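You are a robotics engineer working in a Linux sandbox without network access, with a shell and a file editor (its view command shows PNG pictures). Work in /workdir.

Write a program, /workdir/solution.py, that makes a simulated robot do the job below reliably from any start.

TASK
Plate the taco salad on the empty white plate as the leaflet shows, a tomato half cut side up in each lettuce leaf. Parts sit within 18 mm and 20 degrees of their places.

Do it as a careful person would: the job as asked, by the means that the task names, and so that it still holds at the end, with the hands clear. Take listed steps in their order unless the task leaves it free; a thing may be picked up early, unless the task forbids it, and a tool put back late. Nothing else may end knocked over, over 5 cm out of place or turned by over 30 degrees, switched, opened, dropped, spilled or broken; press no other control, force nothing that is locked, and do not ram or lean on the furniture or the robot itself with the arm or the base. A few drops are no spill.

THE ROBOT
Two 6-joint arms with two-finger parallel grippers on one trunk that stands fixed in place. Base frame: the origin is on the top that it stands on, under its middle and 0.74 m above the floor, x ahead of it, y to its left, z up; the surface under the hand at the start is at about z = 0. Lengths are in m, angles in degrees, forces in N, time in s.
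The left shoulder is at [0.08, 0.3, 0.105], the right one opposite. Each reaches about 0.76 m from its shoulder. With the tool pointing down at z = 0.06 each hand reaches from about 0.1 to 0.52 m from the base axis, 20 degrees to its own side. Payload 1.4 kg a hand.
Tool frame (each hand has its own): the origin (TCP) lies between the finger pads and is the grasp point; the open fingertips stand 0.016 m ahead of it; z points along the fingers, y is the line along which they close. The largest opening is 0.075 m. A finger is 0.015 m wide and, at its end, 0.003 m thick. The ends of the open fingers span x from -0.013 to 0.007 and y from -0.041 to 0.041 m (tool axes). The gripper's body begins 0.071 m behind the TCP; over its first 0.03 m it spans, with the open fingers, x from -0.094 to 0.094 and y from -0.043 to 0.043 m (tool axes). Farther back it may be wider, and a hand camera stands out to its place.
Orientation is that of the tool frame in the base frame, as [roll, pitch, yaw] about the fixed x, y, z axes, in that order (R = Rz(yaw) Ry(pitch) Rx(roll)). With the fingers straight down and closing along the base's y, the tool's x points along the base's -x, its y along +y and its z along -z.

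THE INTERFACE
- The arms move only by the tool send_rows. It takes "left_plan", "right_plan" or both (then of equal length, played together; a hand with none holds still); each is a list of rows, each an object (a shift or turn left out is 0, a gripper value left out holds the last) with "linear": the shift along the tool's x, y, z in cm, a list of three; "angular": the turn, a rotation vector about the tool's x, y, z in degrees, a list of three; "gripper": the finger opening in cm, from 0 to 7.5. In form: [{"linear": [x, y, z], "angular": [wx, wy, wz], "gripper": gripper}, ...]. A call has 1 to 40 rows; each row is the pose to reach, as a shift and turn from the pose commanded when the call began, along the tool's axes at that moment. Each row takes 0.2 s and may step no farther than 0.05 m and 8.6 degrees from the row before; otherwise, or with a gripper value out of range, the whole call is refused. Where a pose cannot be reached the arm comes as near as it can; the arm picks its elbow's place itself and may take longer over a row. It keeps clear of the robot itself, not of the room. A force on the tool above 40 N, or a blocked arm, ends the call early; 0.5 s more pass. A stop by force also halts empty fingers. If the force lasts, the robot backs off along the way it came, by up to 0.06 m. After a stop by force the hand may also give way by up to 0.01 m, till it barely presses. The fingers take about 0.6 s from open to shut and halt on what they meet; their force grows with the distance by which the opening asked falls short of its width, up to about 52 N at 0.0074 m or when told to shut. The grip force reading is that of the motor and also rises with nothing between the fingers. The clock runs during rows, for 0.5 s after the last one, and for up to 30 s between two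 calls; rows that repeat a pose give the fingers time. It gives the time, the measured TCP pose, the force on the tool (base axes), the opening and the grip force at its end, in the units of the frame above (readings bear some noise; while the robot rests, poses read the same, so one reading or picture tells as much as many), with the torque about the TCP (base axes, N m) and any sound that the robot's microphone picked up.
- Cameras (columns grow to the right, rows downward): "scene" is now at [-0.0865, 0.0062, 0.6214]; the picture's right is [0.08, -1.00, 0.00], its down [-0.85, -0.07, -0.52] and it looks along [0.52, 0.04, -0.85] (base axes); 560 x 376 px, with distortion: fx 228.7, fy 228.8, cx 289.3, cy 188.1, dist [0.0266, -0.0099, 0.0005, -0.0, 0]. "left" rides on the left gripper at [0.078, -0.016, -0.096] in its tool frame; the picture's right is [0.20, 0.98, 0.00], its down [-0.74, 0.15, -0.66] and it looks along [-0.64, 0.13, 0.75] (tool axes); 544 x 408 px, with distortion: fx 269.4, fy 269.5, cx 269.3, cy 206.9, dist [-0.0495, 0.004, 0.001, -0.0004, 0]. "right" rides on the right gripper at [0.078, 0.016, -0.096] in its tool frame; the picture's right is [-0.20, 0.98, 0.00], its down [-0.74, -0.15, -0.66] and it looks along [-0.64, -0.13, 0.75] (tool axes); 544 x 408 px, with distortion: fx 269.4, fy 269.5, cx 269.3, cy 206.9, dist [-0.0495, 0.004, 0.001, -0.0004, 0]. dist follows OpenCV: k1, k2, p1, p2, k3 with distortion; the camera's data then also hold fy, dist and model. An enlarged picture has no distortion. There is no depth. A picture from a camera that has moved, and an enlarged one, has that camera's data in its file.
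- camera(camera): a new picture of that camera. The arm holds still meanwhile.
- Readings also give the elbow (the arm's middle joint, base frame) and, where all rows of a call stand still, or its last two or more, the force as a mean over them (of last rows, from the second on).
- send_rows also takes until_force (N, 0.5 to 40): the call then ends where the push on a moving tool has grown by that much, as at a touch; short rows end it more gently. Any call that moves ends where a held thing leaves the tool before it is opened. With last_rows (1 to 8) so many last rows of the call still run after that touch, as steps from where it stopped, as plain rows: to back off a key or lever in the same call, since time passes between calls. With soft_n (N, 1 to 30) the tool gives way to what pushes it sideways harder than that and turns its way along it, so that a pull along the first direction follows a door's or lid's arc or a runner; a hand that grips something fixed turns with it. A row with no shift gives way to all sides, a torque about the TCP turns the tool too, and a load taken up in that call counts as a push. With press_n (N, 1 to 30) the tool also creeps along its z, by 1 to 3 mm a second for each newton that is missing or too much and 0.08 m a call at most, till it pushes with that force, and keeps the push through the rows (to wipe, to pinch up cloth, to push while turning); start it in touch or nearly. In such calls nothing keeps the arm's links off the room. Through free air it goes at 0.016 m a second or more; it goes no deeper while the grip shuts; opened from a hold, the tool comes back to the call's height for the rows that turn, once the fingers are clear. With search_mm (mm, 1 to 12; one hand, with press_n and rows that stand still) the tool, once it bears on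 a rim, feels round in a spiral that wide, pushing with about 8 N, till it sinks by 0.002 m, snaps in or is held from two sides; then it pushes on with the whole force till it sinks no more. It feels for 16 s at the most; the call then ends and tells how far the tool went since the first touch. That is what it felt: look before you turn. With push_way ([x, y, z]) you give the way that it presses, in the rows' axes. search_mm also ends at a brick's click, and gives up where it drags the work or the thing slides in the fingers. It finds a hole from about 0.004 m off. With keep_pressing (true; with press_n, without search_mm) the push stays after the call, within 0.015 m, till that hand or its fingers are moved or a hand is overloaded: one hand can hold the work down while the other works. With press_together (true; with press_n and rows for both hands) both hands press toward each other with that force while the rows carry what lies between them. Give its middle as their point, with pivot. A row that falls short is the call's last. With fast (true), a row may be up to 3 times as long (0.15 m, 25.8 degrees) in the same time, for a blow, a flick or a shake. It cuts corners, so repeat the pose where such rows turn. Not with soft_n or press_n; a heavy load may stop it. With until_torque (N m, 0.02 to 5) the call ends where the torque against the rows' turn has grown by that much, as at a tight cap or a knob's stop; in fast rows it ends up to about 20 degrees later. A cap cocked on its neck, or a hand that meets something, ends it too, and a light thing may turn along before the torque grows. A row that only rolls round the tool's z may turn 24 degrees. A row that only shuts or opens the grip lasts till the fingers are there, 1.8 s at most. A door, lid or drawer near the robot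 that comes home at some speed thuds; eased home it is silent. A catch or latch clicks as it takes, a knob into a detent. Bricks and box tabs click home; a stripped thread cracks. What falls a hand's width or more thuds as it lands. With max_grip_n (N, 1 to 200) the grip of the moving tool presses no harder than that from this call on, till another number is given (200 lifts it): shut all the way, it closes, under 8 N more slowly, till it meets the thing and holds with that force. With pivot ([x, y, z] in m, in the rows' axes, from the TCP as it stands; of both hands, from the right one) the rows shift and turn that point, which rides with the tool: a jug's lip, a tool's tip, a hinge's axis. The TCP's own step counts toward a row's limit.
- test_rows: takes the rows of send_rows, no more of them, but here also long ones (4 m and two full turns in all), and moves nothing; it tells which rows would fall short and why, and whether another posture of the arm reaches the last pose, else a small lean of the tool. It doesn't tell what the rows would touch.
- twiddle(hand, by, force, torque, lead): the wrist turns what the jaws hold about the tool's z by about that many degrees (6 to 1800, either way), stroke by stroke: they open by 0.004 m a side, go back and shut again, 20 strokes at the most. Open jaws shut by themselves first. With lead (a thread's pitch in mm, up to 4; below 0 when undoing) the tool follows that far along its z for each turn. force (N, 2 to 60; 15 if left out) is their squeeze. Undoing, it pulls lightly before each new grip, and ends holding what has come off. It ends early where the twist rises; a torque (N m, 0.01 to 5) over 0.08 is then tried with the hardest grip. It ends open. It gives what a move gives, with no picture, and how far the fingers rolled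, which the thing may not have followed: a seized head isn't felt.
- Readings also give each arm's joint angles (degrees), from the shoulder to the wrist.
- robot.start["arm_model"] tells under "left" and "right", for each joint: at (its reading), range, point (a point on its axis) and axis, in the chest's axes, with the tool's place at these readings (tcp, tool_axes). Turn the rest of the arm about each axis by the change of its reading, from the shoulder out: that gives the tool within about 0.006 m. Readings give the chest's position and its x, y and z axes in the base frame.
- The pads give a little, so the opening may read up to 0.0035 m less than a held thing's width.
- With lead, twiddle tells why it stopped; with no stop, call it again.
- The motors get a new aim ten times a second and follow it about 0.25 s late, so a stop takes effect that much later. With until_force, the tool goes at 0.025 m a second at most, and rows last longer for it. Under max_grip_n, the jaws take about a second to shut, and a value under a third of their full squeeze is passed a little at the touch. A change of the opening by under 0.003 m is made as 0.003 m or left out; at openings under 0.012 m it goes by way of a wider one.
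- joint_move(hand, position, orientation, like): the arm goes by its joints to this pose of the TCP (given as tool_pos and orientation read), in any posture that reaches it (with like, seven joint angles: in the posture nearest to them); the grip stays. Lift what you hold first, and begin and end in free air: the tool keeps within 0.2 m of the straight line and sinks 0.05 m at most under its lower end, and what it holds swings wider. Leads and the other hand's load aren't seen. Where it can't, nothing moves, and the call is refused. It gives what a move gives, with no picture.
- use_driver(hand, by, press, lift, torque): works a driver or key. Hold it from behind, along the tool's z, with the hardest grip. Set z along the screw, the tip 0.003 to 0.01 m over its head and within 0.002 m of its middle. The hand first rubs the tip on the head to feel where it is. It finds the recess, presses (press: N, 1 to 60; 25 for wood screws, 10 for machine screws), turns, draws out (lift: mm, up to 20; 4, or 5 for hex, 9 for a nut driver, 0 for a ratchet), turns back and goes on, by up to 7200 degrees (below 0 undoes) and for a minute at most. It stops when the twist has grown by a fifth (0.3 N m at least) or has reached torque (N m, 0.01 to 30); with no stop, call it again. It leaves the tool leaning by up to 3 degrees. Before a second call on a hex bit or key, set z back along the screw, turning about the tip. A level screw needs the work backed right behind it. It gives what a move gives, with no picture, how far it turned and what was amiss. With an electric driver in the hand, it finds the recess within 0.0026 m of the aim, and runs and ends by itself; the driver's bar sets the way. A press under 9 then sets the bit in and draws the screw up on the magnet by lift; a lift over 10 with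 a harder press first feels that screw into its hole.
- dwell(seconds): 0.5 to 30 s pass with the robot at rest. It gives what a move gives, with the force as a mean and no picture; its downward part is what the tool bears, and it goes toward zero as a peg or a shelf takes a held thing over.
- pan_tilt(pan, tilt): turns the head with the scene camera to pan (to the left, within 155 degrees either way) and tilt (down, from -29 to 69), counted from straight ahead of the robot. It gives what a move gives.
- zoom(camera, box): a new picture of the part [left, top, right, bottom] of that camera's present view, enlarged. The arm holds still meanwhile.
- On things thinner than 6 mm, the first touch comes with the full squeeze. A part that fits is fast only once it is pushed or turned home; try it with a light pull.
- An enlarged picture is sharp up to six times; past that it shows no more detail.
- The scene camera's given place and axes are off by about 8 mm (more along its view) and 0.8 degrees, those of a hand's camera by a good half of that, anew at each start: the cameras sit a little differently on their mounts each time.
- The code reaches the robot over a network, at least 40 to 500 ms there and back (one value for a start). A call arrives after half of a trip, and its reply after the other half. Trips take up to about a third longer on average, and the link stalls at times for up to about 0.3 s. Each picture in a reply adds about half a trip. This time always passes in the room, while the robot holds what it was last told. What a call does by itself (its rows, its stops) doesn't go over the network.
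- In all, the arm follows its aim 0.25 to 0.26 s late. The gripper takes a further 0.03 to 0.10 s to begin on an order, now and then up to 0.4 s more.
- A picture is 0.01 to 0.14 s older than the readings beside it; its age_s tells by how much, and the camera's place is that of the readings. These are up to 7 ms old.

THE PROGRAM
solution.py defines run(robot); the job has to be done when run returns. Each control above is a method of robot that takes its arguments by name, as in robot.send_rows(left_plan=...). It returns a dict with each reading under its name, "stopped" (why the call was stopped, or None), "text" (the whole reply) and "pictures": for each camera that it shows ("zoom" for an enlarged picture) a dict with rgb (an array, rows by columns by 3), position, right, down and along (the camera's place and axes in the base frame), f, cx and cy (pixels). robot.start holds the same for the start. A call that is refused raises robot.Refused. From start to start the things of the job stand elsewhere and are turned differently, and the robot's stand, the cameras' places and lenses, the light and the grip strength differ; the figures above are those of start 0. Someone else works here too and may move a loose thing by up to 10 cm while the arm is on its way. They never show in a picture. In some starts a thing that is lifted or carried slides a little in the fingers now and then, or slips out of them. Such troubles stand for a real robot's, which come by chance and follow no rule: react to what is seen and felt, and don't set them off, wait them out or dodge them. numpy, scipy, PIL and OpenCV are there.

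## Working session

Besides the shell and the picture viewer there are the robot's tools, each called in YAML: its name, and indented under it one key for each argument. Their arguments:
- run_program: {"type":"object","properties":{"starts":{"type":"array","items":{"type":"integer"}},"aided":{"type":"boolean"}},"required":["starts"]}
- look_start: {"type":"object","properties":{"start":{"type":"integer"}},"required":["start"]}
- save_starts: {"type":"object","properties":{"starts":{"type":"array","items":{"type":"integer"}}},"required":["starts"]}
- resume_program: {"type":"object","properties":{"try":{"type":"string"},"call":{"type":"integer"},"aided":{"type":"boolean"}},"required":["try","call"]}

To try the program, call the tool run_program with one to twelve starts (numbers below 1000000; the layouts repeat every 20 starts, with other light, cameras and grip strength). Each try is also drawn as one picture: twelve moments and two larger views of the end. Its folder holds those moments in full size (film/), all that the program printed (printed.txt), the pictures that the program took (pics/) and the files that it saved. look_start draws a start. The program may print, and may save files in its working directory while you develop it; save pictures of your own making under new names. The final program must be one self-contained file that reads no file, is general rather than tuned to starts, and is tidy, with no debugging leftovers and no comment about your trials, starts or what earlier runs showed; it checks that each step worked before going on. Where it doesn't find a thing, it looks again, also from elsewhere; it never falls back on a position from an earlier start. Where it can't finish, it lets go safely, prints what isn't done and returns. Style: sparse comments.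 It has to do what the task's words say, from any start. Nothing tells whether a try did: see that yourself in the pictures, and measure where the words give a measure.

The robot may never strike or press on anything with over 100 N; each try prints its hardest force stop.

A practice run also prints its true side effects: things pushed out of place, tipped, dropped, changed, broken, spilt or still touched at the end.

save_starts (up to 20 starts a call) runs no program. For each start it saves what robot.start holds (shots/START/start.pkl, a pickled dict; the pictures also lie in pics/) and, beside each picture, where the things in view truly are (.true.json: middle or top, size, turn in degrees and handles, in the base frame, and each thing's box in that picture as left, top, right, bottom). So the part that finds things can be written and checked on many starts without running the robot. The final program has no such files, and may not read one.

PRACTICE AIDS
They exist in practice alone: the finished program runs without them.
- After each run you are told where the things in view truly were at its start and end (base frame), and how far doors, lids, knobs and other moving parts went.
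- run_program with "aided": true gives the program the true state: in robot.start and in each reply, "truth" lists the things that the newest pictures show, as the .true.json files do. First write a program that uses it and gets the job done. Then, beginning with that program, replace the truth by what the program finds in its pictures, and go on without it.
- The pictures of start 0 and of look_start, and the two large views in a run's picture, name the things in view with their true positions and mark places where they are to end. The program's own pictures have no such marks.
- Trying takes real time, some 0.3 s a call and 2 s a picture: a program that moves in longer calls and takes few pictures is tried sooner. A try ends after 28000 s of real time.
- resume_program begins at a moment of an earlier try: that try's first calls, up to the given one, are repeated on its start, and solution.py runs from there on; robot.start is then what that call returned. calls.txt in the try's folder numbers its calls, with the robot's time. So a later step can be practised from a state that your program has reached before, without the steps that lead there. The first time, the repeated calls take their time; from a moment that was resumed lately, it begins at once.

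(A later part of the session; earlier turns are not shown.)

```bash
cd /workdir; cat src/c_vision.py; ls runs/118_start427/pics/*.png | sed 's/.*\///' | tr '\n' ' '; cat dev/t_views.py dev/lib.py
```

```text
# ------------------------------------------------------------------ shapes

def lime_skin(along, arc):
    x, turn = (v.ravel() for v in np.meshgrid(along, arc))
    radius = 0.0245 * np.sqrt(1 - (x / 0.029) ** 2)
    normals = np.stack([x * 0.64, radius * np.cos(turn), radius * np.sin(turn)], 1)
    return np.stack([x, normals[:, 1] - 0.012, normals[:, 2] - 0.012], 1), normals / 0.024


def lime_flesh():
    side = np.array([[x, -0.012, z] for x in np.linspace(-0.016, 0.016, 5) for z in (-0.009, -0.002, 0.004)])
    ends = np.array([[x, y, z] for x in (-0.021, 0.021) for y, z in ((-0.009, -0.009), (-0.009, 0), (0, -0.009))])
    normals = [[0, -1, 0]] * len(side) + [[0, 0, -1]] * len(side) + (np.sign(ends) * [1, 0, 0]).tolist()
    return np.vstack([side, side[:, [0, 2, 1]], ends]), np.array(normals)


def patch(z, *radii):
    points = np.vstack([ring(radius, z, count=12) for radius in radii])
    return points, np.tile(UP, (len(points), 1))


def tomato_red():
    face, up = patch(0.008, 0.0135)
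    skin = np.vstack([ring(np.cos(t), -np.sin(t), count=8) for t in (0.3, 0.7, 1.1)])
    return np.vstack([face, 0.008 * UP + 0.0135 * skin]), np.vstack([up, skin])


RIM = ring(0.0548 + 0.0042 * np.cos(np.arange(80) * np.pi / 5), 0.0265, count=80)
POT = np.vstack([ring(0.0225, 0.015, count=24), ring(0.0215, -0.015, count=24)])
POT_LIPS = ring(0.0221, 0.015, count=32), ring(0.0194, 0.0148, count=32)
SHAPES = {
    'bowl': np.vstack([RIM, ring(0.047, 0.0), ring(0.032, -0.027)]),
    'leaf': np.vstack([ring(0.0424, 0.0103, 0.0231, 40), ring(0.037, -0.002, 0.0205, 24),
                       ring(0.022, -0.0105, 0.012, 12)]),
    'tomato': np.vstack([ring(0.0153, 0.008, count=32),
                         *(ring(0.0146 * np.cos(t), 0.008 - 0.0164 * np.sin(t), count=20)
                           for t in (0.3, 0.6, 0.9, 1.2, 1.5))]),
    'sour cream': POT,
    'salsa': POT,
    'lime': np.vstack([lime_skin(np.linspace(-0.021, 0.021, 11), np.linspace(0, np.pi / 2, 8))[0],
                       [[-0.021, -0.012, -0.012], [0.021, -0.012, -0.012]]]),
}
OUTLINES = {'leaf': 'leafy', 'lime': 'leafy', 'tomato': 'ripe'}
BLEED = 0.00035
LIPS = {'salsa': ('dark', 'ripe'), 'sour cream': ('blue', 'blue')}
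MARKS = {
    'leaf': [('leafy', patch(0.002, 0.006, 0.015))],
    'lime': [('skin', lime_skin(np.linspace(-0.017, 0.017, 5), np.linspace(0.2, 1.37, 5))), ('flesh', lime_flesh())],
    'tomato': [('core', patch(0.008, 0.0015)), ('red', tomato_red())],
    'salsa': [('black', patch(0.015, 0.0212)), ('ripe', patch(0.012, 0.006, 0.014))],
    'sour cream': [('blue', patch(0.015, 0.0212)), ('white', patch(0.012, 0.006, 0.014))],
}
LIMITS = {'bowl': 0.48, 'leaf': 0.28, 'lime': 0.2, 'tomato': 0.4, 'salsa': 0.36, 'sour cream': 0.28}


# ------------------------------------------------------------------ vision

WAYS = ring(1, 0, count=28)[:, :2].astype(np.float32)
RANDOM = np.random.default_rng(0)


def grown(mask, by):
    size = 2 * max(int(round(by)), 0) + 1
    return cv2.dilate(mask.astype(np.uint8), cv2.getStructuringElement(cv2.MORPH_ELLIPSE, (size, size))) > 0


def shrunk(mask, by):
    return ~grown(~mask, by)


def filled(mask):
    mask = mask.astype(np.uint8)
    contours = cv2.findContours(mask, cv2.RETR_EXTERNAL, cv2.CHAIN_APPROX_SIMPLE)[0]
    return cv2.drawContours(mask, contours, -1, 1, -1) > 0


def blobs(mask, least=1):
    count, labels, stats, _ = cv2.connectedComponentsWithStats(mask.astype(np.uint8))
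    return [labels == i for i in range(1, count) if stats[i, cv2.CC_STAT_AREA] >= least]


def touching(mask, seeds):
    labels = cv2.connectedComponents(mask.astype(np.uint8))[1]
    return np.isin(labels, labels[seeds & mask])


def depth_inside(mask):
    return cv2.distanceTransform(mask.astype(np.uint8), cv2.DIST_L2, cv2.DIST_MASK_PRECISE)


def blurred(field, sigma):
    return cv2.GaussianBlur(field.astype(np.float32), (0, 0), max(sigma, 0.5))


def sample(field, pixels):
    flat = pixels.reshape(-1, pixels.shape[-2], 2).astype(np.float32)
    return cv2.remap(field, flat, None, cv2.INTER_LINEAR, borderValue=np.nan).reshape(pixels.shape[:-1])


def colours(view, scale):
    """Masks of the colours that tell the things apart; scale is in pixels a metre."""
    balanced = blurred(view.rgb, 0.0003 * scale) / view.white.astype(np.float32)
    hue, sat, value = cv2.split(cv2.cvtColor(balanced, cv2.COLOR_RGB2HSV))
    hue = np.where(hue > 320, hue - 360, hue)
    green = (hue > np.where(sat > 0.55, 47, 57)) & (hue < 150) & (value > 0.1) & ~view.blocked
    green &= sat > np.interp(value, (0.1, 0.2, 0.3, 0.6), (0.75, 0.45, 0.38, 0.17))
    lit = (value > 0.2) & ~view.blocked
    browns = hue[lit & (sat > 0.4) & (hue < 50) & ~grown(lit & (sat > 0.55) & (hue < 24), 0.006 * scale)]
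    # From close by, red is taken to reach nearly up to the browns round it: a cut face seen aslant looks orange.
    close = view.T[2, 3] < 0.35 and len(browns) > 500
    red = lit & (sat > 0.55) & (hue < (np.clip(np.percentile(browns, 1) - 6, 24, 28) if close else 24))
    pink = lit & (sat > 0.24) & (hue < 19)
    glare = (np.abs(hue) < 14) & (sat > 0.09) & (sat < 0.55) & (value > 0.9) & ~view.blocked
    ripe = filled(touching(red | pink | glare, red | glare & pink))
    pale = blurred(balanced[..., 2] / (balanced[..., 0] + 0.01), 0.0007 * scale)
    skin = green & (sat > 0.7) & (hue > 72)
    nested = grown(touching(ripe, grown(green, 0.003 * scale)), 0.0015 * scale)
    return {
        'green': green,
        'leafy': filled(green | nested),
        'lit leafy': filled(green & (value > 0.18) | nested),
        'skin': skin,
        'flesh': green & ~skin,
        'red': red | glare,
        'ripe': ripe,
        'scarlet': red & (hue > 10.5) & (sat > 0.7),
        'core': shrunk(ripe, 0.001 * scale) & (pale > np.percentile(pale[red] if red.any() else 1, 25) + 0.08),
        'blue': (hue > 190) & (hue < 250) & (sat > 0.25) & (value > 0.08),
        'dark': (balanced[..., 1] < 0.18) | ripe,
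        'black': ~red & (value < 0.3),
        'meat': blurred(balanced[..., 1], 0.001 * scale) < 0.25,
        'white': (sat < 0.24) & (value > 0.3),
        'wood': (hue > 26) & (hue < 50) & (sat > 0.4),
    }


def search(cost, T, spread, rounds=18, count=160):
    """The cheapest pose near T, by drawing poses ever closer round the best ones."""
    mean, cover, spread = np.zeros(6), np.eye(6), np.array(spread)
    for _ in range(rounds):
        drawn = RANDOM.multivariate_normal(mean, cover, count, method='cholesky')
        best = drawn[np.argsort(cost(nudged(T, drawn * spread)))[:count // 8]]
        cover = 0.35 * cover + 0.65 * (best - mean).T @ (best - mean) / len(best) + 1e-8 * np.eye(6)
        mean = best.mean(0)
    return nudged(T, mean * spread)


class Matcher:
    """Tells how badly poses of a part fit a view: 0 is a perfect fit, 1 is none."""

    def __init__(self, view, near):
        self.view, self.lenient = view, False
        self.scale = view.focal[0] / max((near - view.T[:3, 3]) @ view.T[:3, 2], 0.05)
        self.masks = colours(view, self.scale)
        red, green, blue = cv2.split(np.log(blurred(view.rgb, 0.0004 * self.scale) + 4))
        self.whole = {'tan': red - blue, 'light': red + green, 'red light': red}
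        self.hide([])

    def hide(self, parts):
        """Leaves out what these parts cover."""
        self.hidden, self.fields = self.view.blocked.copy(), {}
        for part in parts:
            self.hidden |= grown(self.view.cover(part.points), 0.001 * self.scale)

    def field(self, name):
        """The distance into a mask in metres; not a number where the view is blocked."""
        if name not in self.whole:
            mask = self.masks[name]
            signed = np.where(mask, depth_inside(mask) - 0.5, 0.5 - depth_inside(~mask)) / self.scale
            self.whole[name] = np.clip(signed, -1, 1)
        if name not in self.fields:
            self.fields[name] = np.where(self.hidden, np.nan, self.whole[name]).astype(np.float32)
        return self.fields[name]

    def at(self, name, T, points):
        return sample(self.field(name), self.view.project(apply(T, points)))

    def eye(self, T):
        return (inv(T) @ self.view.T[:, 3])[:, :3]

    def mean(self, costs, weights=1.0):
        seen = np.isfinite(costs) * weights
        unseen = 0.3 + (0 if self.lenient else (weights - seen).sum(1))
        return ((np.nan_to_num(costs) * seen).sum(1) + 0.25 * unseen) / (seen.sum(1) + unseen)

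    def in_sight(self, kind, T):
        """The share of the part that this view would show."""
        return np.isfinite(self.at('light', T, SHAPES[kind])).mean(-1)

    def verdict(self, kind, T):
        """The misfit of what can be seen, in units of the most that a true match has."""
        self.lenient = True
        misfit = self.misfit(kind, T[None])[0]
        self.lenient = False
        return misfit / LIMITS[kind]

    def lacks_seeds(self, T):
        """Whether what is taken for a tomato's cut face is in plain view, yet shows no three seed chambers."""
        eye = self.eye(T[None])[0]
        rings = np.stack([ring(radius, 0.008, count=36) for radius in (0.007, 0.0095)])
        waves = np.abs(np.fft.rfft(self.at('red light', T, rings).mean(0))) / 18
        return eye[2] > 0.4 * np.linalg.norm(eye) and waves[3] < 0.04

    def misfit(self, kind, T):
        if kind == 'bowl':
            return self.bowl_misfit(T)
        off, weights = self.lip_offsets(kind, T) if kind in LIPS else self.outline_offsets(kind, T)
        total = self.mean(np.tanh(np.hypot(off, 0.0003) / 0.003) - 0.1, weights)
        for name, (points, normals) in MARKS[kind]:
            rays = self.eye(T)[:, None] - points
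            facing = np.clip(3 * (rays * normals).sum(2) / np.linalg.norm(rays, axis=2) - 0.3, 0, 1)
            total += 0.25 * self.mean(0.5 - 0.5 * np.tanh(self.at(name, T, points) / 0.0007 + 0.5), facing)
        return total

    def outline_offsets(self, kind, T):
        pixels = self.view.project(apply(T, SHAPES[kind])).astype(np.float32)
        corners = np.take_along_axis(pixels, (pixels @ WAYS.T).argmax(1)[..., None], 1)
        sides = np.roll(corners, 1, 1) - corners
        lengths = np.tile(np.linalg.norm(sides, axis=2), 3) + 1e-6
        outline = np.hstack([corners + share * sides for share in (0.1, 0.5, 0.9)])
        off = sample(self.field(OUTLINES[kind]), outline) - BLEED
        if OUTLINES[kind] == 'leafy':
            # Very dark green may as well be the part's shadow.
            off = np.minimum(off, np.maximum(sample(self.field('lit leafy'), outline) - BLEED, 0.2 * off))
        return off, lengths / lengths.mean(1, keepdims=True)

    def lip_offsets(self, kind, T):
        """A pot's lip shows its outer edge on the far side and its inner edge on the near side."""
        outer, inner = (self.at(name, T, points) for name, points in zip(LIPS[kind], POT_LIPS))
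        towards = self.eye(T)[:, :2] / np.linalg.norm(self.eye(T)[:, :2], axis=1, keepdims=True)
        return np.where(towards @ POT_LIPS[0][:, :2].T > 0.007, inner, outer), 1.0

    def bowl_misfit(self, T):
        eye = self.eye(T)[:, None]

        def open_to_view(points):
            crossing = points + (eye - points) * (0.0265 - points[:, 2:]) / (eye[..., 2:] - points[:, 2:])
            return np.clip((0.052 - np.linalg.norm(crossing[..., :2], axis=2)) / 0.004, 0, 1)

        filling = np.vstack([ring(radius, 0.003, count=24) for radius in (0.024, 0.034, 0.041)])
        lettuce = filling[:48][filling[:48, 0] > 0.004] + 0.009 * UP
        meat = filling[filling[:, 0] < -0.008] + 0.002 * UP
        inside = lambda name, points: 0.5 + 0.5 * np.tanh(self.at(name, T, points) / 0.002)
        total = 0.3 * self.mean(np.abs(open_to_view(lettuce) - inside('green', lettuce)))
        total += 0.3 * self.mean(np.abs(open_to_view(meat) - inside('meat', meat)))
        total += 0.3 * self.mean(np.maximum(inside('meat', RIM), inside('green', RIM)))
        if self.lenient:
            total += 0.4 * np.maximum(self.mean(1 - inside('meat', meat), open_to_view(meat)) - 0.4, 0)
            shown = self.mean(open_to_view(filling) * np.maximum(inside('meat', filling), inside('green', filling)))
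            self.shown = shown  #D
            total += 3 * np.maximum(0.2 - shown, 0)
        pixels = self.view.project(apply(T, RIM))
        along = np.roll(pixels, -1, 1) - np.roll(pixels, 1, 1)
        across = along[..., ::-1] * [-1, 1] * self.scale / (np.linalg.norm(along, axis=2, keepdims=True) + 1e-9)
        beside = lambda name, by: sample(self.field(name), pixels + across * by)
        step = sum(beside('tan', -by) - beside('tan', by) for by in (0.0015, 0.004))
        ridge = 2 * beside('light', 0) - beside('light', 0.0025) - beside('light', -0.0025)
        rays = eye - RIM
        skyline = np.clip(2.5 - (rays[..., :2] * RIM[:, :2]).sum(2) / (0.011 * rays[..., 2]), 0, 1)
        total += 0.3 * self.mean(0.5 - 0.5 * np.tanh(step / 0.6), skyline)
        return total + 0.3 * self.mean(0.5 - 0.5 * np.tanh(ridge / 0.6))
000_left.png 000_right.png 000_scene.png 006_scene.png 010_left.png 014_left.png 017_left.png 021_left.png 024_scene.png 025_zoom.png 029_right.png 033_right.png 038_right.png 041_right.png 044_scene.png 045_zoom.png 046_scene.png 047_scene.png 048_zoom.png 049_zoom.png 050_zoom.png 051_zoom.png 052_zoom.png 053_zoom.png 057_zoom.png 071_left.png 082_left.png 085_scene.png 086_zoom.png 087_zoom.png 088_zoom.png 089_zoom.png 093_zoom.png 125_scene.png 126_zoom.png 127_zoom.png 128_zoom.png 129_zoom.png 130_zoom.png 131_zoom.png 132_zoom.png 133_zoom.png 134_zoom.png 139_zoom.png 152_right.png 163_right.png 166_scene.png 167_zoom.png 168_zoom.png 169_zoom.png 170_zoom.png 173_zoom.png 190_right.png 204_right.png 207_scene.png 208_zoom.png 209_zoom.png 210_zoom.png 211_zoom.png 214_zoom.png 226_right.png 237_right.png 239_scene.png 240_zoom.png 241_zoom.png 242_zoom.png 243_zoom.png 244_zoom.png 247_zoom.png 259_left.png 270_left.png 272_scene.png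 273_zoom.png 274_zoom.png 275_zoom.png 276_zoom.png 279_zoom.png 294_right.png 304_right.png 307_scene.png 308_zoom.png 309_zoom.png 310_zoom.png 311_zoom.png 314_zoom.png 326_right.png 337_right.png 340_scene.png 341_zoom.png 342_zoom.png 343_zoom.png 344_zoom.png 347_zoom.png 360_right.png 372_right.png 375_scene.png 376_zoom.png 377_zoom.png 378_zoom.png 382_zoom.png 392_left.png 403_left.png 405_scene.png 406_zoom.png 407_zoom.png 408_zoom.png 412_zoom.png 422_left.png 433_left.png 435_scene.png 436_zoom.png 437_zoom.png 441_zoom.png 451_right.png 462_right.png 464_scene.png 465_zoom.png 466_zoom.png 470_zoom.png 480_right.png 491_right.png 493_scene.png 494_zoom.png 497_zoom.png 507_left.png 518_left.png 520_scene.png 521_zoom.png from lib import *
def views(run):
    out=pickle.load(open(glob.glob(f'/workdir/runs/{run}*/views.pkl')[0],'rb'))
    for r in out:
        v=View.__new__(View); v.__dict__.update(r['view']); r['view']=v
    return out
def mask_of(M,k): return None if k=='bowl' else M.masks[OUTLINES[k] if k in OUTLINES else LIPS[k][0]]
def crop(v,kind,Ts,txt,mask=None,S=240):
    px=v.project(Part(kind,Ts[0]).points); c=px.mean(0); r=max(np.ptp(px,axis=0).max()*0.8,10); k=S/2/r
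    A=np.array([[k,0,S/2-c[0]*k],[0,k,S/2-c[1]*k]])
    im=cv2.warpAffine(np.ascontiguousarray(v.rgb),A,(S,S)); im=(255*(im/255)**.75).astype(np.uint8)
    if mask is not None:
        m=cv2.warpAffine(mask.astype(np.uint8)*255,A,(S,S))>127
        cv2.drawContours(im,cv2.findContours(m.astype(np.uint8),cv2.RETR_LIST,cv2.CHAIN_APPROX_NONE)[0],-1,(255,255,0),1)
    for T,col in zip(Ts,[(255,0,255),(0,255,255)]):
        sh=RIM if kind=='bowl' else POT_LIPS[0] if kind in LIPS else SHAPES[kind]
        p=(v.project(apply(T,sh))@A[:,:2].T+A[:,2]).astype(np.int32)
        cv2.polylines(im,[p if kind=='bowl' else cv2.convexHull(p)],True,col,1)
    cv2.putText(im,txt,(2,12),0,.45,(255,255,255),1); return im
if __name__=='__main__':
    V=views(sys.argv[1]); ims=[]
    for i,r in enumerate(V):
        if (r['label'] in sys.argv[2].split(',') or str(i) in sys.argv[2].split(',')) and (len(sys.argv)<4 or r['kind'][:4] in sys.argv[3]):
            M=Matcher(r['view'],r['T'][:3,3])
            ims.append(crop(r['view'],r['kind'],[r['T'],r['before']],f"{i} {r['label']} n{r['n']} {r['side'][0]}",mask_of(M,r['kind'])))
    sheet(ims[:24],6,(240,240))
import pickle,glob,sys,os
for _f in sorted(glob.glob('/workdir/src/[a-y]_*.py')): exec(compile(open(_f).read(),_f,'exec'))
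VERB=1
def log(*a,level=1):
    if level<=VERB: print(*a)
np.set_printoptions(linewidth=200,suppress=True,precision=1,legacy='1.25')
def load(run): return pickle.load(open(glob.glob(f'/workdir/runs/{run}*/rec.pkl')[0],'rb'))
def sheet(ims,cols,size,name='/tmp/a.png'):
    ims=[cv2.resize(np.ascontiguousarray(i[...,::-1]),size,interpolation=cv2.INTER_AREA) for i in ims]
    while len(ims)%cols: ims.append(ims[0]*0)
    cv2.imwrite(name,np.vstack([np.hstack(ims[i:i+cols]) for i in range(0,len(ims),cols)]))
class FakeRobot:
    def __init__(s,st): s.start=st
RUNS=['006_start0']+['007_start%d'%s for s in (1,2,7,9,12,14,15,16,17)]
def loadr(run): return pickle.load(open(f'/workdir/runs/{run}/rec.pkl','rb'))
def white(rec,st,cam):
    r=[r for r in rec if r['cam']==cam and r['what'] in('all','calib')][0]
    v=View(r['pic']); m=v.cover(ring(0.08,0)+np.array(st['truth'][0]['centre']))&(v.rgb.max(2)>70)
    return np.median(v.rgb[m],0)
KIND={'filled tortilla bowl':'bowl','salsa pot':'salsa','sour cream pot':'sour cream','lettuce leaf':'leaf','vine tomato half':'tomato','lime wedge':'lime'}
def calibrated(run):
    """views with calibrated poses, truth shifted into the calibration's frame"""
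    st,rec=loadr(run); seat,c=pickle.load(open(f'/tmp/cal_{run}.pkl','rb'))
    arms={s:Arm(FakeRobot(st),s) for s in c}; full=View(rec[0]['pic']); out=[]
    for r in rec:
        v=View(r['pic'])
        if r['cam']=='scene': v.T=full.given@seat@inv(full.given)@v.given
        else:
            a=arms[r['cam']]; v.tool=a.true_pose(r['read'],c[a.side][0]); v.T=v.tool@c[a.side][1]@inv(r['read'])@v.given
        v.white=white(rec,st,r['cam']); r['view']=v
    return st,rec
```

```bash
cd /workdir/dev; python - <<'EOF'
import cv2,numpy as np
r='../runs/118_start427/pics/'
ims=[cv2.imread(r+n+'.png') for n in '294_right 304_right 326_right 337_right 360_right 372_right'.split()]
ims=[(255*(i/255)**.75).astype(np.uint8) for i in ims]
cv2.imwrite('/tmp/a.png',np.vstack([np.hstack(ims[0::2]),np.hstack(ims[1::2])]))
EOF
```

```text
(no output)
```

View /tmp/a.png

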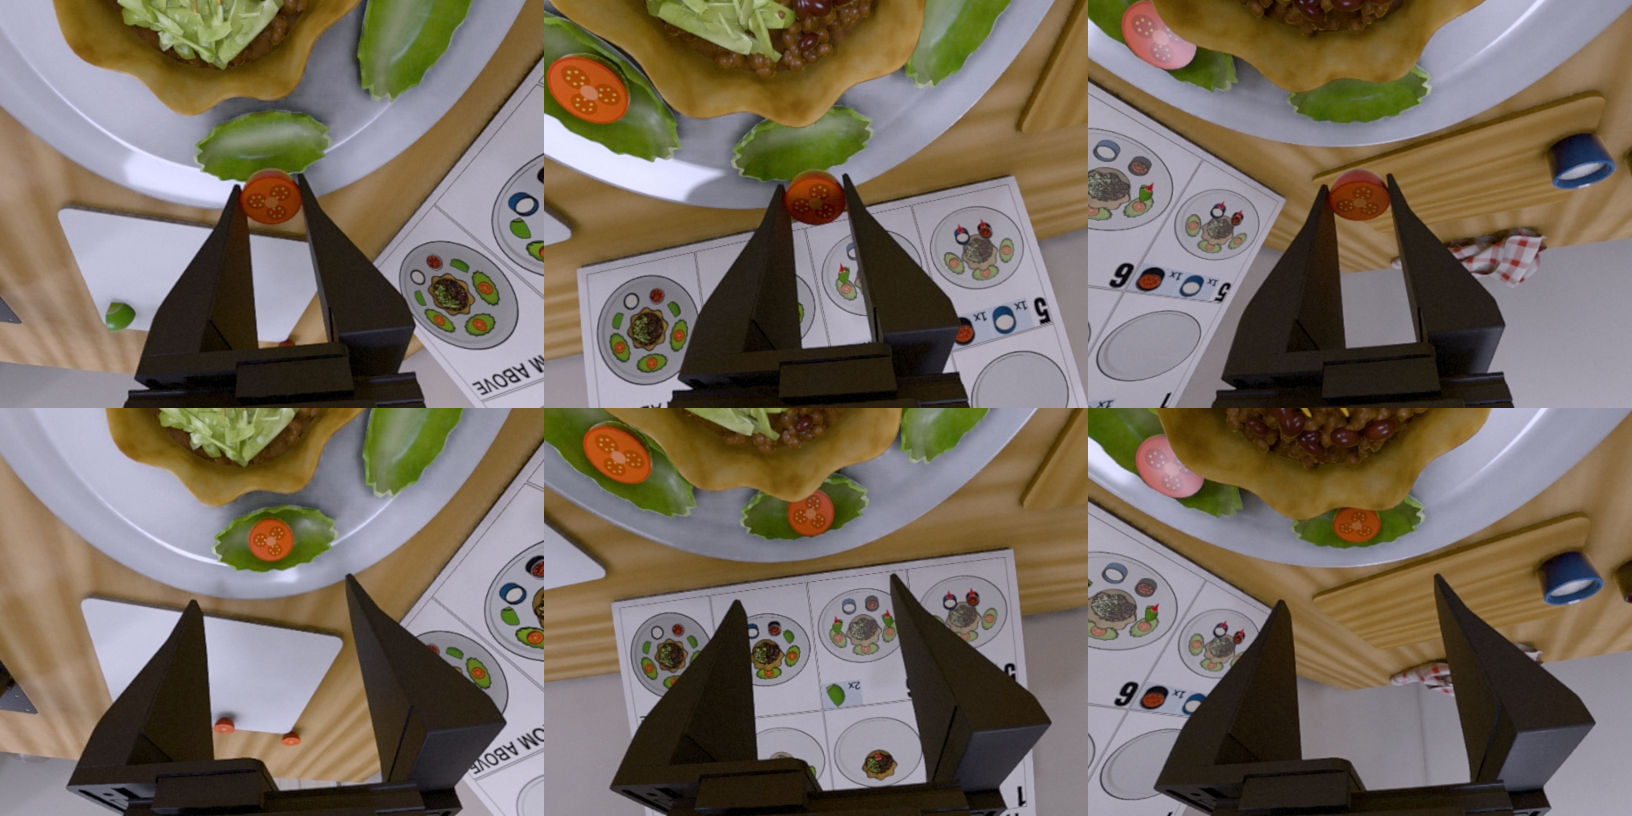

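```bash
cd /workdir/dev; grep -n "class View" -A62 ../src/a_base.py ../src/b_arm.py | cut -d- -f3- | cut -c1-130; grep -n "def find_rim" -A22 ../src/d_calib.py; grep -n "def plate_colour" -A8 ../src/d_calib.py; grep -n "^FLOOR\|^CIRCLE\|^PLATE_RIM\|^LEANS\|^STEPS" ../src/*.py; nproc
```

```text
../src/a_base.py:99:class View:
    """A picture with its camera's lens and pose."""
    height_doubt = 0  #D

    def __init__(self, picture, white=None):
        self.rgb, self.white = picture['rgb'], white
        self.size = np.array(self.rgb.shape[1::-1])
        self.focal = np.array([picture['f'], picture.get('fy', picture['f'])])
        self.centre = np.array([picture['cx'], picture['cy']])
        self.dist = np.array(picture.get('dist', np.zeros(5)), float)
        axes = np.array([picture['right'], picture['down'], picture['along']]).T
        self.given = self.T = pose(rot(rotvec(axes)), picture['position'])
        self.blocked, self.height_doubt = np.zeros(self.rgb.shape[:2], bool), 0.0

    def flat(self, points, T=None):
        """Base-frame points on the camera's image plane at unit depth."""
        T = self.T if T is None else T
        local = (points - T[:3, 3]) @ T[:3, :3]
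        return local[..., :2] / np.maximum(local[..., 2:], 0.01)

    def project(self, points, T=None):
        xy = self.flat(points, T)
        x, y = xy[..., 0], xy[..., 1]
        r2 = np.minimum(x * x + y * y, 2.5)
        k1, k2, p1, p2, k3 = self.dist
        radial = 1 + r2 * (k1 + r2 * (k2 + r2 * k3))
        bent = np.stack([x * radial + 2 * p1 * x * y + p2 * (r2 + 2 * x * x),
                         y * radial + 2 * p2 * x * y + p1 * (r2 + 2 * y * y)], -1)
        return bent * self.focal + self.centre

    def unbend(self, pixels):
        xy = (np.asarray(pixels, float).reshape(-1, 1, 2) - self.centre) / self.focal
        return cv2.undistortPoints(xy, np.eye(3), self.dist)[:, 0]

    def rays(self, pixels):
        xy = self.unbend(pixels)
        return np.c_[xy, np.ones(len(xy))] @ self.T[:3, :3].T

    def on_level(self, pixels, z):
        rays = self.rays(pixels)
        return self.T[:3, 3] + rays * (z - self.T[2, 3]) / np.minimum(rays[:, 2:], -0.02)

    def lift(self, points, rise):
        """The shift that raises these points by so much along their lines of sight."""
        sight = self.T[:3, 3] - points
        return sight * rise / sight[..., 2:]

    def box(self, points):
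        pixels = self.project(points)
        low = np.clip(pixels.min(0), 0, self.size - 40)
        return [int(edge) for edge in (*low, *np.clip(pixels.max(0), low + 40, self.size))]

    def cover(self, points):
        """The pixels that the convex hull of these points covers."""
        mask = np.zeros(self.rgb.shape[:2], np.uint8)
        pixels = np.clip(self.project(points), -8000, 8000).round().astype(np.int32)
        return cv2.fillConvexPoly(mask, cv2.convexHull(pixels), 1).astype(bool)


# -------------------------------------------------------------- kinematics

class Chain:
    """Forward and closed-form inverse kinematics of one arm."""
46:def find_rim(view):
47-    """The plate's middle on the table and the edges of its rim. The camera may be nearer or farther than given."""
48-    field = woodiness(view)
49-
50-    def score(spots):
51-        inner, outer = (sample(field, view.project(np.c_[spots, np.zeros(len(spots))][:, None]
52-                                                   + ring(r, 0.0225, count=36))) for r in (0.137, 0.156))
53-        return np.nan_to_num(np.clip(outer - inner, -0.2, 0.2)).mean(1)
54-
55-    xy, strength = best_on_grid(score, (0.36, 0.0), (0.006, 0.006), (48, 64))
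56-    if strength < 0.08:
57-        return None, None
58-    spot, eye = np.r_[xy, 0], view.T[:3, 3] - PLATE_RIM.mean(0)
59-    for reach in np.array([0.015, 0.007, 0.004]) * view.focal[0] / np.linalg.norm(spot - eye):
60-        edges = rim_edges(view, view.T, spot, reach)
61-        spot = least_squares(lambda p: np.r_[rim_misfit(view, view.T, p, edges), p[2] / 0.02], spot, loss='soft_l1').x
62-    return (eye + (spot - eye) * eye[2] / (eye - spot)[2], edges) if len(edges[0]) > 50 else (None, None)
63-
64-
65-def find_leaflet(view, plate):
66-    """The pose of the middle of the leaflet's foot, with x away from the reader, or None."""
67-    blue = np.log(cv2.GaussianBlur(view.rgb[..., 2].astype(np.float32), (0, 0), 0.8) + 5)
68-    sides = np.roll(SHEET, -1, 0) - SHEET
130:def plate_colour(view, plate):
131-    inside = view.cover(ring(0.1, FLOOR) + plate)
132-    bright = view.rgb.max(2) > 0.7 * np.percentile(view.rgb.max(2)[inside], 80)
133-    return np.median(view.rgb[inside & bright], 0)
134-
135-
136-def calibrate(head, rounds):
137-    """Fits the joints' offsets and the cameras' seats to the plate's rim and the fingertips.
138-
../src/d_calib.py:5:FLOOR, BOARD = 0.006, 0.007
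../src/d_calib.py:6:PLATE_RIM = ring(0.146, 0.0225, count=144)
../src/f_plan.py:6:STEPS = [[('bowl', None)],
../src/f_plan.py:11:CIRCLE = 0.091
2
```

```bash
cd /workdir; cat src/f_plan.py
```

```text
# ---------------------------------------------------------------- planning

# The leaflet's steps: each part with its bearing from the plate's middle, counted from the far side.
STEPS = [[('bowl', None)],
         [('leaf', 0), ('leaf', 68), ('leaf', -68)],
         [('tomato', 0), ('tomato', 68), ('tomato', -68)],
         [('sour cream', -156), ('salsa', 156)],
         [('lime', 115), ('lime', -115)]]
CIRCLE = 0.091
FACING = {'bowl': -90 * DEG, 'leaf': 90 * DEG, 'lime': -90 * DEG}
PERIOD = {'bowl': 360 * DEG, 'leaf': 180 * DEG, 'lime': 360 * DEG}
FOOTPRINT = {'bowl': (0.059, 0.059), 'leaf': (0.0425, 0.023), 'lime': (0.023, 0.014), 'tomato': (0.0155, 0.0155),
             'salsa': (0.0225, 0.0225), 'sour cream': (0.0225, 0.0225)}
WIDTH = {'bowl': 0.007, 'leaf': 0.046, 'lime': 0.042, 'tomato': 0.0304, 'salsa': 0.045, 'sour cream': 0.045}
# The grip force, in N, for the parts that are firm enough to shut on.
SQUEEZE = {'lime': 4, 'salsa': 6, 'sour cream': 6}
# How far a part may lean when it is set down, in degrees.
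LEAN = {'bowl': 0, 'leaf': 12, 'lime': 8, 'tomato': 20, 'salsa': 3, 'sour cream': 3}
HAND_BALLS = np.array([[0, 0, 0, 0.025], [-0.004, 0, -0.06, 0.068],
                       [0.071, 0, -0.1, 0.036], [-0.045, 0, -0.092, 0.081]])
SPINS = wrap(np.arange(24) * 15 * DEG)
NEVER = 1e3


def grasps(kind):
    """Tool poses in the part's frame, by style and spin; those of one style differ by the part's symmetry."""
    def grasp(spin, roll, pitch, point, depth):
        R = rot_z(spin * DEG) @ rot([roll * DEG, 0, 0]) @ rot([0, pitch * DEG, 0]) @ DOWN
        return pose(R, point + R @ [0.002, 0, depth - 0.016])

    pitches = (-30, -20, -10, 0, 10, 20, 30)
    if kind == 'bowl':
        return np.array([[grasp(fold + side * 90, side * 26, pitch, heading(fold * DEG) * 0.0475 + 0.016 * UP, 0.008)]
                         for fold in np.arange(22.5, 360, 45) for side in (-1, 1) for pitch in (-12, 0, 12)])
    if kind == 'lime':
        return np.array([[grasp(spin, roll, pitch, np.array([0, -0.0045, -0.004]), 0.004)]
                         for spin in (-90, 90) for roll in (-5, 0, 5) for pitch in (-55, -45, *pitches, 45, 55)])
    if kind == 'leaf':
        return np.array([[grasp(spin, roll, pitch, 0.01 * UP, 0.013) for spin in (0, 180)]
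                         for roll in (-8, 0, 8) for pitch in pitches])
    if kind == 'tomato':
        styles = [(roll, pitch, 0.007 * UP, 0.0095) for roll in (-10, 0, 10) for pitch in range(-50, 51, 10)]
        styles += [(0, side * pitch, 0.007 * UP, 0.0095) for side in (-1, 1) for pitch in (65, 80, 95)]
        styles += [(0, side * pitch, 0.004 * UP, -0.002) for side in (-1, 1) for pitch in (135, 145)]
        return np.array([[grasp(spin, *style) for spin in range(0, 360, 15)] for style in styles])
    return np.array([[grasp(spin, roll, pitch, 0.005 * UP, 0.011) for spin in range(0, 360, 15)]
                     for roll in (-4, 0, 4) for pitch in pitches])


GRASPS = {kind: grasps(kind) for kind in STOCK}


def canted(tools, bowl):
    """The tool poses, leaned away from the bowl about the fingertips till its wall jams between the fingers."""
    tips = tools @ pose(p=0.016 * UP)
    out = (tips - bowl.T)[..., :3, 3] * [1, 1, 0]
    out /= np.linalg.norm(out, axis=-1, keepdims=True)
    angle = 16 * DEG + np.maximum(0, -out @ bowl.T[:3, 2])
    turn = rot(np.cross(UP, out) * angle[..., None])
    return pose(turn @ tips[..., :3, :3], tips[..., :3, 3]) @ pose(p=-0.016 * UP)


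class Planner:
    """Chooses grasps and set-down poses that the arms reach with room to spare."""

    def __init__(self, table, arms):
        self.table, self.arms = table, arms
        self.failed = []

    def avoid(self, arm, tool, cost, spread=0.25):
        self.failed.append((arm, tool, cost, spread))

    def shunned(self, arm, tools, around):
        """The cost of these tool poses for being like those that have failed here."""
        return sum(cost / (1 + (turn_from(T, tools) / spread) ** 2) for which, T, cost, spread in self.failed
                   if which is arm and gap(T, around) < 0.07)

    def body_room(self, tools):
        """Roughly how far the hand stays from the head's post and the arms' feet."""
        balls, rooms = apply(tools, HAND_BALLS[:, :3]), []
        for start, way, radius in [(np.zeros(3), np.array([-0.16, 0, 0.6]), 0.03),
                                   *((arm.chain.base, 0.098 * UP, 0.062) for arm in self.arms)]:
            share = np.clip((balls - start) @ way / (way @ way), 0, 1)
            rooms.append(np.linalg.norm(balls - start - share[..., None] * way, axis=-1) - radius - HAND_BALLS[:, 3])
        return np.min(rooms, (0, -1))

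    def wall_room(self, tools):
        """How far the hand stays from the wall behind the leaflet."""
        ahead = apply(inv(self.table.leaflet) @ tools, np.array([[-0.048, 0, -0.16], [0.0, 0, -0.06]]))[..., 0]
        return SHEET[2, 0] - 0.115 - ahead.max(-1)

    def way(self, arm, goal):
        """Poses that lead high over the table and round the post to this one, drawn in if the wall may be near."""
        stops = [shifted(T, UP * max(0, 0.125 - T[2, 3])) for T in (arm.tool, goal)]
        if self.table.leaflet is None or self.wall_room(arm.between(*stops)).min() < 0.01:
            bearings = [np.arctan2(*(T[:3, 3] - arm.chain.base)[1::-1]) for T in stops]
            stops[1:1] = [arm.folded(arm.outward * max(arm.outward * bearing, -1.0)) for bearing in bearings]
        for i in range(len(stops) - 1, 0, -1):
            leg = arm.between(stops[i - 1], stops[i])
            room = self.body_room(leg)
            if room.min() < min(0.02, room[0] - 0.002, room[-1] - 0.002) and abs(leg[room.argmin(), 1, 3]) < 0.2:
                stops.insert(i, shifted(leg[room.argmin()], [0.04 - room.min(), 0, 0]))
        return [*stops, goal]

    def rooms(self, points, part, around):
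        """How far these sets of points stay from each thing but this part; around is the pose that it has or gets."""
        table = self.table
        x, y, z = np.moveaxis(apply(inv(table.leaflet), points), -1, 0)
        out = np.linalg.norm(points[..., :2] - table.plate[:2], axis=-1)
        rooms = [np.maximum(0.48 * z - 0.88 * x - 0.012, np.abs(y) - 0.22),
                 np.maximum(np.abs(out - 0.142) - 0.004, z - 0.022)]
        for other in table.parts:
            if other is not part and gap(other.T, around) < 0.26:
                a, b = FOOTPRINT[other.kind]
                x, y, _ = np.moveaxis((points - other.T[:3, 3]) @ rot_z(yaw_of(other.T)), -1, 0)
                size = np.hypot(x / a, y / b) + 1e-6
                aside = (size - 1) * size / (np.hypot(x / a ** 2, y / b ** 2) + 1e-6)
                if part and part.kind == 'tomato' and holds(other, around):
                    aside = np.abs(aside) - 0.002
                rooms.append(np.maximum(aside, z - other.points[:, 2].max()))
        return np.min(rooms, -1)

    def hand_rooms(self, tools, opening, part, around):
        """The same for the hand at these poses and on its way there, and for its body over the table."""
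        fingers = np.vstack([finger_points(opening, -1), finger_points(opening, 1)])
        points = apply(tools, np.vstack([BODY, fingers, fingers[::3] - 0.025 * UP]))
        return np.vstack([self.rooms(points, part, around), points[:, :len(BODY), 2].min(1) - 0.015])

    def costs(self, arm, tools, extra, opening, part, around, level, wanted):
        """The cost of each tool pose, from its reach, its tilt and the room round the hand."""
        slack = arm.slack(tools)[1]
        tips = apply(tools, np.array([[x, side * opening / 2, 0.016] for x in (-0.006, 0.005) for side in (-1, 1)]))
        cost = (extra + (np.arccos(-tools[:, 2, 2].clip(-1, 1)) / (22 * DEG)) ** 2 + NEVER * (slack < 0)
                + np.maximum(0, 1 - slack / (6 * DEG)) ** 2 + 4 * np.maximum(0, 1 - slack / (1.5 * DEG)) ** 2
                + (np.maximum(0, 0.012 - np.minimum(self.body_room(tools), self.wall_room(tools))) / 0.007) ** 2
                + (np.maximum(0, level + 0.003 - tips[..., 2].min(1)) / 0.002) ** 2)
        order = np.argsort(cost)
        cost[order[600:]] += NEVER
        order = order[cost[order] < NEVER]
        if len(order):
            rooms = self.hand_rooms(tools[order], opening, part, around)
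            cost[order] += ((np.maximum(0, wanted - rooms.min(0)) / 0.0025) ** 2
                            + (((0.014 - rooms.clip(0, 0.014)) / 0.009) ** 2).sum(0))
        return cost

    def set_down(self, arm, part, grasp, target, onward, keep=None):
        """The cheapest way to stand the part on the target with this grasp: its cost and the tool's pose.

        If the target is only a stop on the way, onward has a cost for each spin that the part may get there.
        Given a planned pose to keep near, it may twist and lean more, as the grasp is never quite the planned one."""
        kind, width, lean = part.kind, WIDTH[part.kind], LEAN[part.kind]
        spins = SPINS if onward or kind not in PERIOD else np.arange(0, 359 * DEG, PERIOD[kind])
        twists, sizes = np.zeros(1), [lean / 2, lean] if lean else []
        if keep is not None:
            twists, sizes = np.radians([0] if spins is SPINS else [0, -6, 6]), [*sizes, lean + 3, lean + 7]
        if kind == 'tomato' and onward:
            # Let go of on its round side, it rights itself.
            sizes = [*sizes, *(size for size in range(35, 100, 15) if size * DEG < np.arccos(-grasp[2, 2]))]
        leans = np.vstack([[0, 0, 0], *(ring(size * DEG, 0, count=8) for size in sizes)])
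        nudges = np.zeros((1, 3))
        if kind in ('leaf', 'lime') and not onward:
            nudges = np.vstack([nudges, ring(0.0035, 0, count=8)]) @ target[:3, :3].T
        level = apply(target, SHAPES[kind])[:, 2].min()
        turns = target[:3, :3] @ rot_z(np.add.outer(spins, twists).ravel())
        poses = resting(kind, pose(rot(leans) @ turns[:, None], target[:3, 3]), level)
        poses = shifted(poses[:, :, None], nudges)
        turning = np.add.outer(onward or 0 * spins, 2.0 * (twists != 0))
        leaning = 1.5 * (np.linalg.norm(leans, axis=1) / (max(lean, 4) * DEG)) ** 2
        extra = (turning.reshape(-1, 1, 1) + leaning[:, None] + 0.7 * nudges.any(1)).ravel()
        tools = poses.reshape(-1, 4, 4) @ grasp
        extra = extra + turn_from(keep, tools) + self.shunned(arm, tools, target)
        cost = self.costs(arm, tools, extra, width + 0.007, part, target, level, 0.005)
        return cost.min(), tools[cost.argmin()]

    def transfer(self, arm, part, target, onward=(), keep=None):
        """The cheapest way for this arm to bring the part to the target: its cost and the tool's pose at the pick."""
        styles = GRASPS[part.kind]
        tools = (part.T @ styles).reshape(-1, 4, 4)
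        extra = turn_from(keep, tools) + self.shunned(arm, tools, part.T)
        setting = WIDTH[part.kind] + 0.011, part, part.T, part.points[:, 2].min(), 0.006
        if part.kind == 'bowl':
            over_lettuce = styles[:, 0, 0, 3] > 0
            extra = extra + over_lettuce + self.costs(arm, canted(tools, part), -4, *setting)
        picks = self.costs(arm, tools, extra, *setting).reshape(styles.shape[:2])
        best = (NEVER, None)
        for style in np.argsort(picks.min(1)):
            if picks[style].min() < best[0]:
                grasp = styles[style, picks[style].argmin()]
                cost = picks[style].min() + self.set_down(arm, part, grasp, target, onward)[0]
                if cost < best[0]:
                    best = (cost, part.T @ grasp)
        return best

    def halfway(self, part, target):
        """A free spot that both arms reach, before the plate or on it."""
        table = self.table
        grid = np.array([[x, y, 0.0] for x in np.arange(-0.3, 0.11, 0.015) for y in np.arange(-0.18, 0.181, 0.015)])
        size, out = max(FOOTPRINT[part.kind]), np.linalg.norm(grid, axis=1)
        keep = (out < 0.125 - min(FOOTPRINT[part.kind]) - 0.005) | (out > 0.15 + size) & (grid[:, 0] < 0)
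        spots, on_plate = apply(table.layout, grid[keep]), out[keep] < 0.13
        room = np.array([min([gap(other.T, pose(p=spot)) - max(FOOTPRINT[other.kind]) for other in table.parts
                              if other is not part] + [np.linalg.norm(spot) - 0.135]) for spot in spots])
        far = np.max([np.abs(np.linalg.norm(spots - arm.chain.base, axis=1) - 0.32) for arm in self.arms], 0)
        cost = (far / 0.08) ** 2 + (np.maximum(0, size + 0.03 - room) / 0.015) ** 2 + 1.0 * on_plate
        best = cost.argmin()
        return resting(part.kind, pose(target[:3, :3], spots[best]), FLOOR * on_plate[best])

    def onward(self, part, spot, target):
        """The cost of going on from this spot to the target, for each spin that the part may have there."""
        now, costs = part.T, []
        for spin in SPINS if part.kind in ('bowl', 'lime') else SPINS[:1]:
            part.T = spot @ pose(rot_z(spin))
            costs.append(min(self.transfer(arm, part, target)[0] for arm in self.arms))
        part.T = now
        costs = np.minimum(costs, 45 + 3 * np.abs(SPINS))
        return (costs + np.maximum(np.roll(costs, 1), np.roll(costs, -1))) / 2

    def detour(self, arm, part, start, end):
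        """The stops of a way between two tool poses that carries the part over as few others as may be."""
        direct, seat = arm.between(start, end), inv(start) @ part.T
        aside = heading(np.arctan2(*(end - start)[1::-1, 3]) + np.pi / 2)
        ways = [[start, end]] + [[start, shifted(middle, by * aside), end] for middle in direct[15:46:15]
                                 for by in np.arange(-0.15, 0.16, 0.03) if abs(by) < gap(start, end) - 0.02]
        paths = [np.concatenate([arm.between(A, B)[::2] for A, B in zip(way, way[1:])]) for way in ways]
        margins = np.array([[arm.slack(path)[1].min() / 5, self.body_room(path).min() - 0.015,
                             self.wall_room(path).min() - 0.075] for path in paths])
        costs = NEVER * (margins < np.minimum(margins[0] - 0.002, 0)).any(1)
        for i, path in enumerate(paths):
            spots = (path @ seat)[:, :2, 3]
            risk = 1 + 1.0 * (np.abs(np.linalg.norm(spots - self.table.plate[:2], axis=1) - 0.135) < 0.02)
            risk += 100 * np.maximum(0, 1 - self.body_room(path) / 0.012)
            for other in self.table.parts:
                room = np.linalg.norm(spots - other.T[:2, 3], axis=1) - max(FOOTPRINT[other.kind])
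                weight = 0 if other is part else 30 if other.kind == 'bowl' else 6
                risk += weight * np.clip(1 - (room - 0.7 * min(FOOTPRINT[part.kind])) / 0.012, 0, 1)
            costs[i] += np.linalg.norm(np.diff(spots, axis=0), axis=1) @ risk[1:] + 0.05 * (i > 0)
        log('  detour', costs.argmin(), round(costs[0], 2), round(costs.min(), 2), level=1 if costs.argmin() else 2)  #D
        return ways[costs.argmin()]

    def route(self, arm, part, start, end):
        """Poses that carry the part low from above one tool pose to above another."""
        grasp, stops = inv(part.T) @ start, self.detour(arm, part, start, end)
        shape = apply(inv(grasp), SHAPES[part.kind][::4])
        sag = np.clip(arm.aim[2, 3] - arm.read[2, 3] + 0.002, 0.011, 0.025)
        for height in sag + np.array([0.031, 0.046, 0.069]):
            raised = [shifted(T, UP * (height - apply(T, shape)[:, 2].min())) for T in stops]
            path = arm.leaned(np.concatenate([arm.between(A, B)[2::3] for A, B in zip(raised, raised[1:])]))
            if all(self.rooms(apply(T, shape), part, T).min() > 0.007
                   and self.hand_rooms(T[None], arm.width, part, T).min() > 0.007 for T in shifted(path, -sag * UP)):
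                break
        return raised
```

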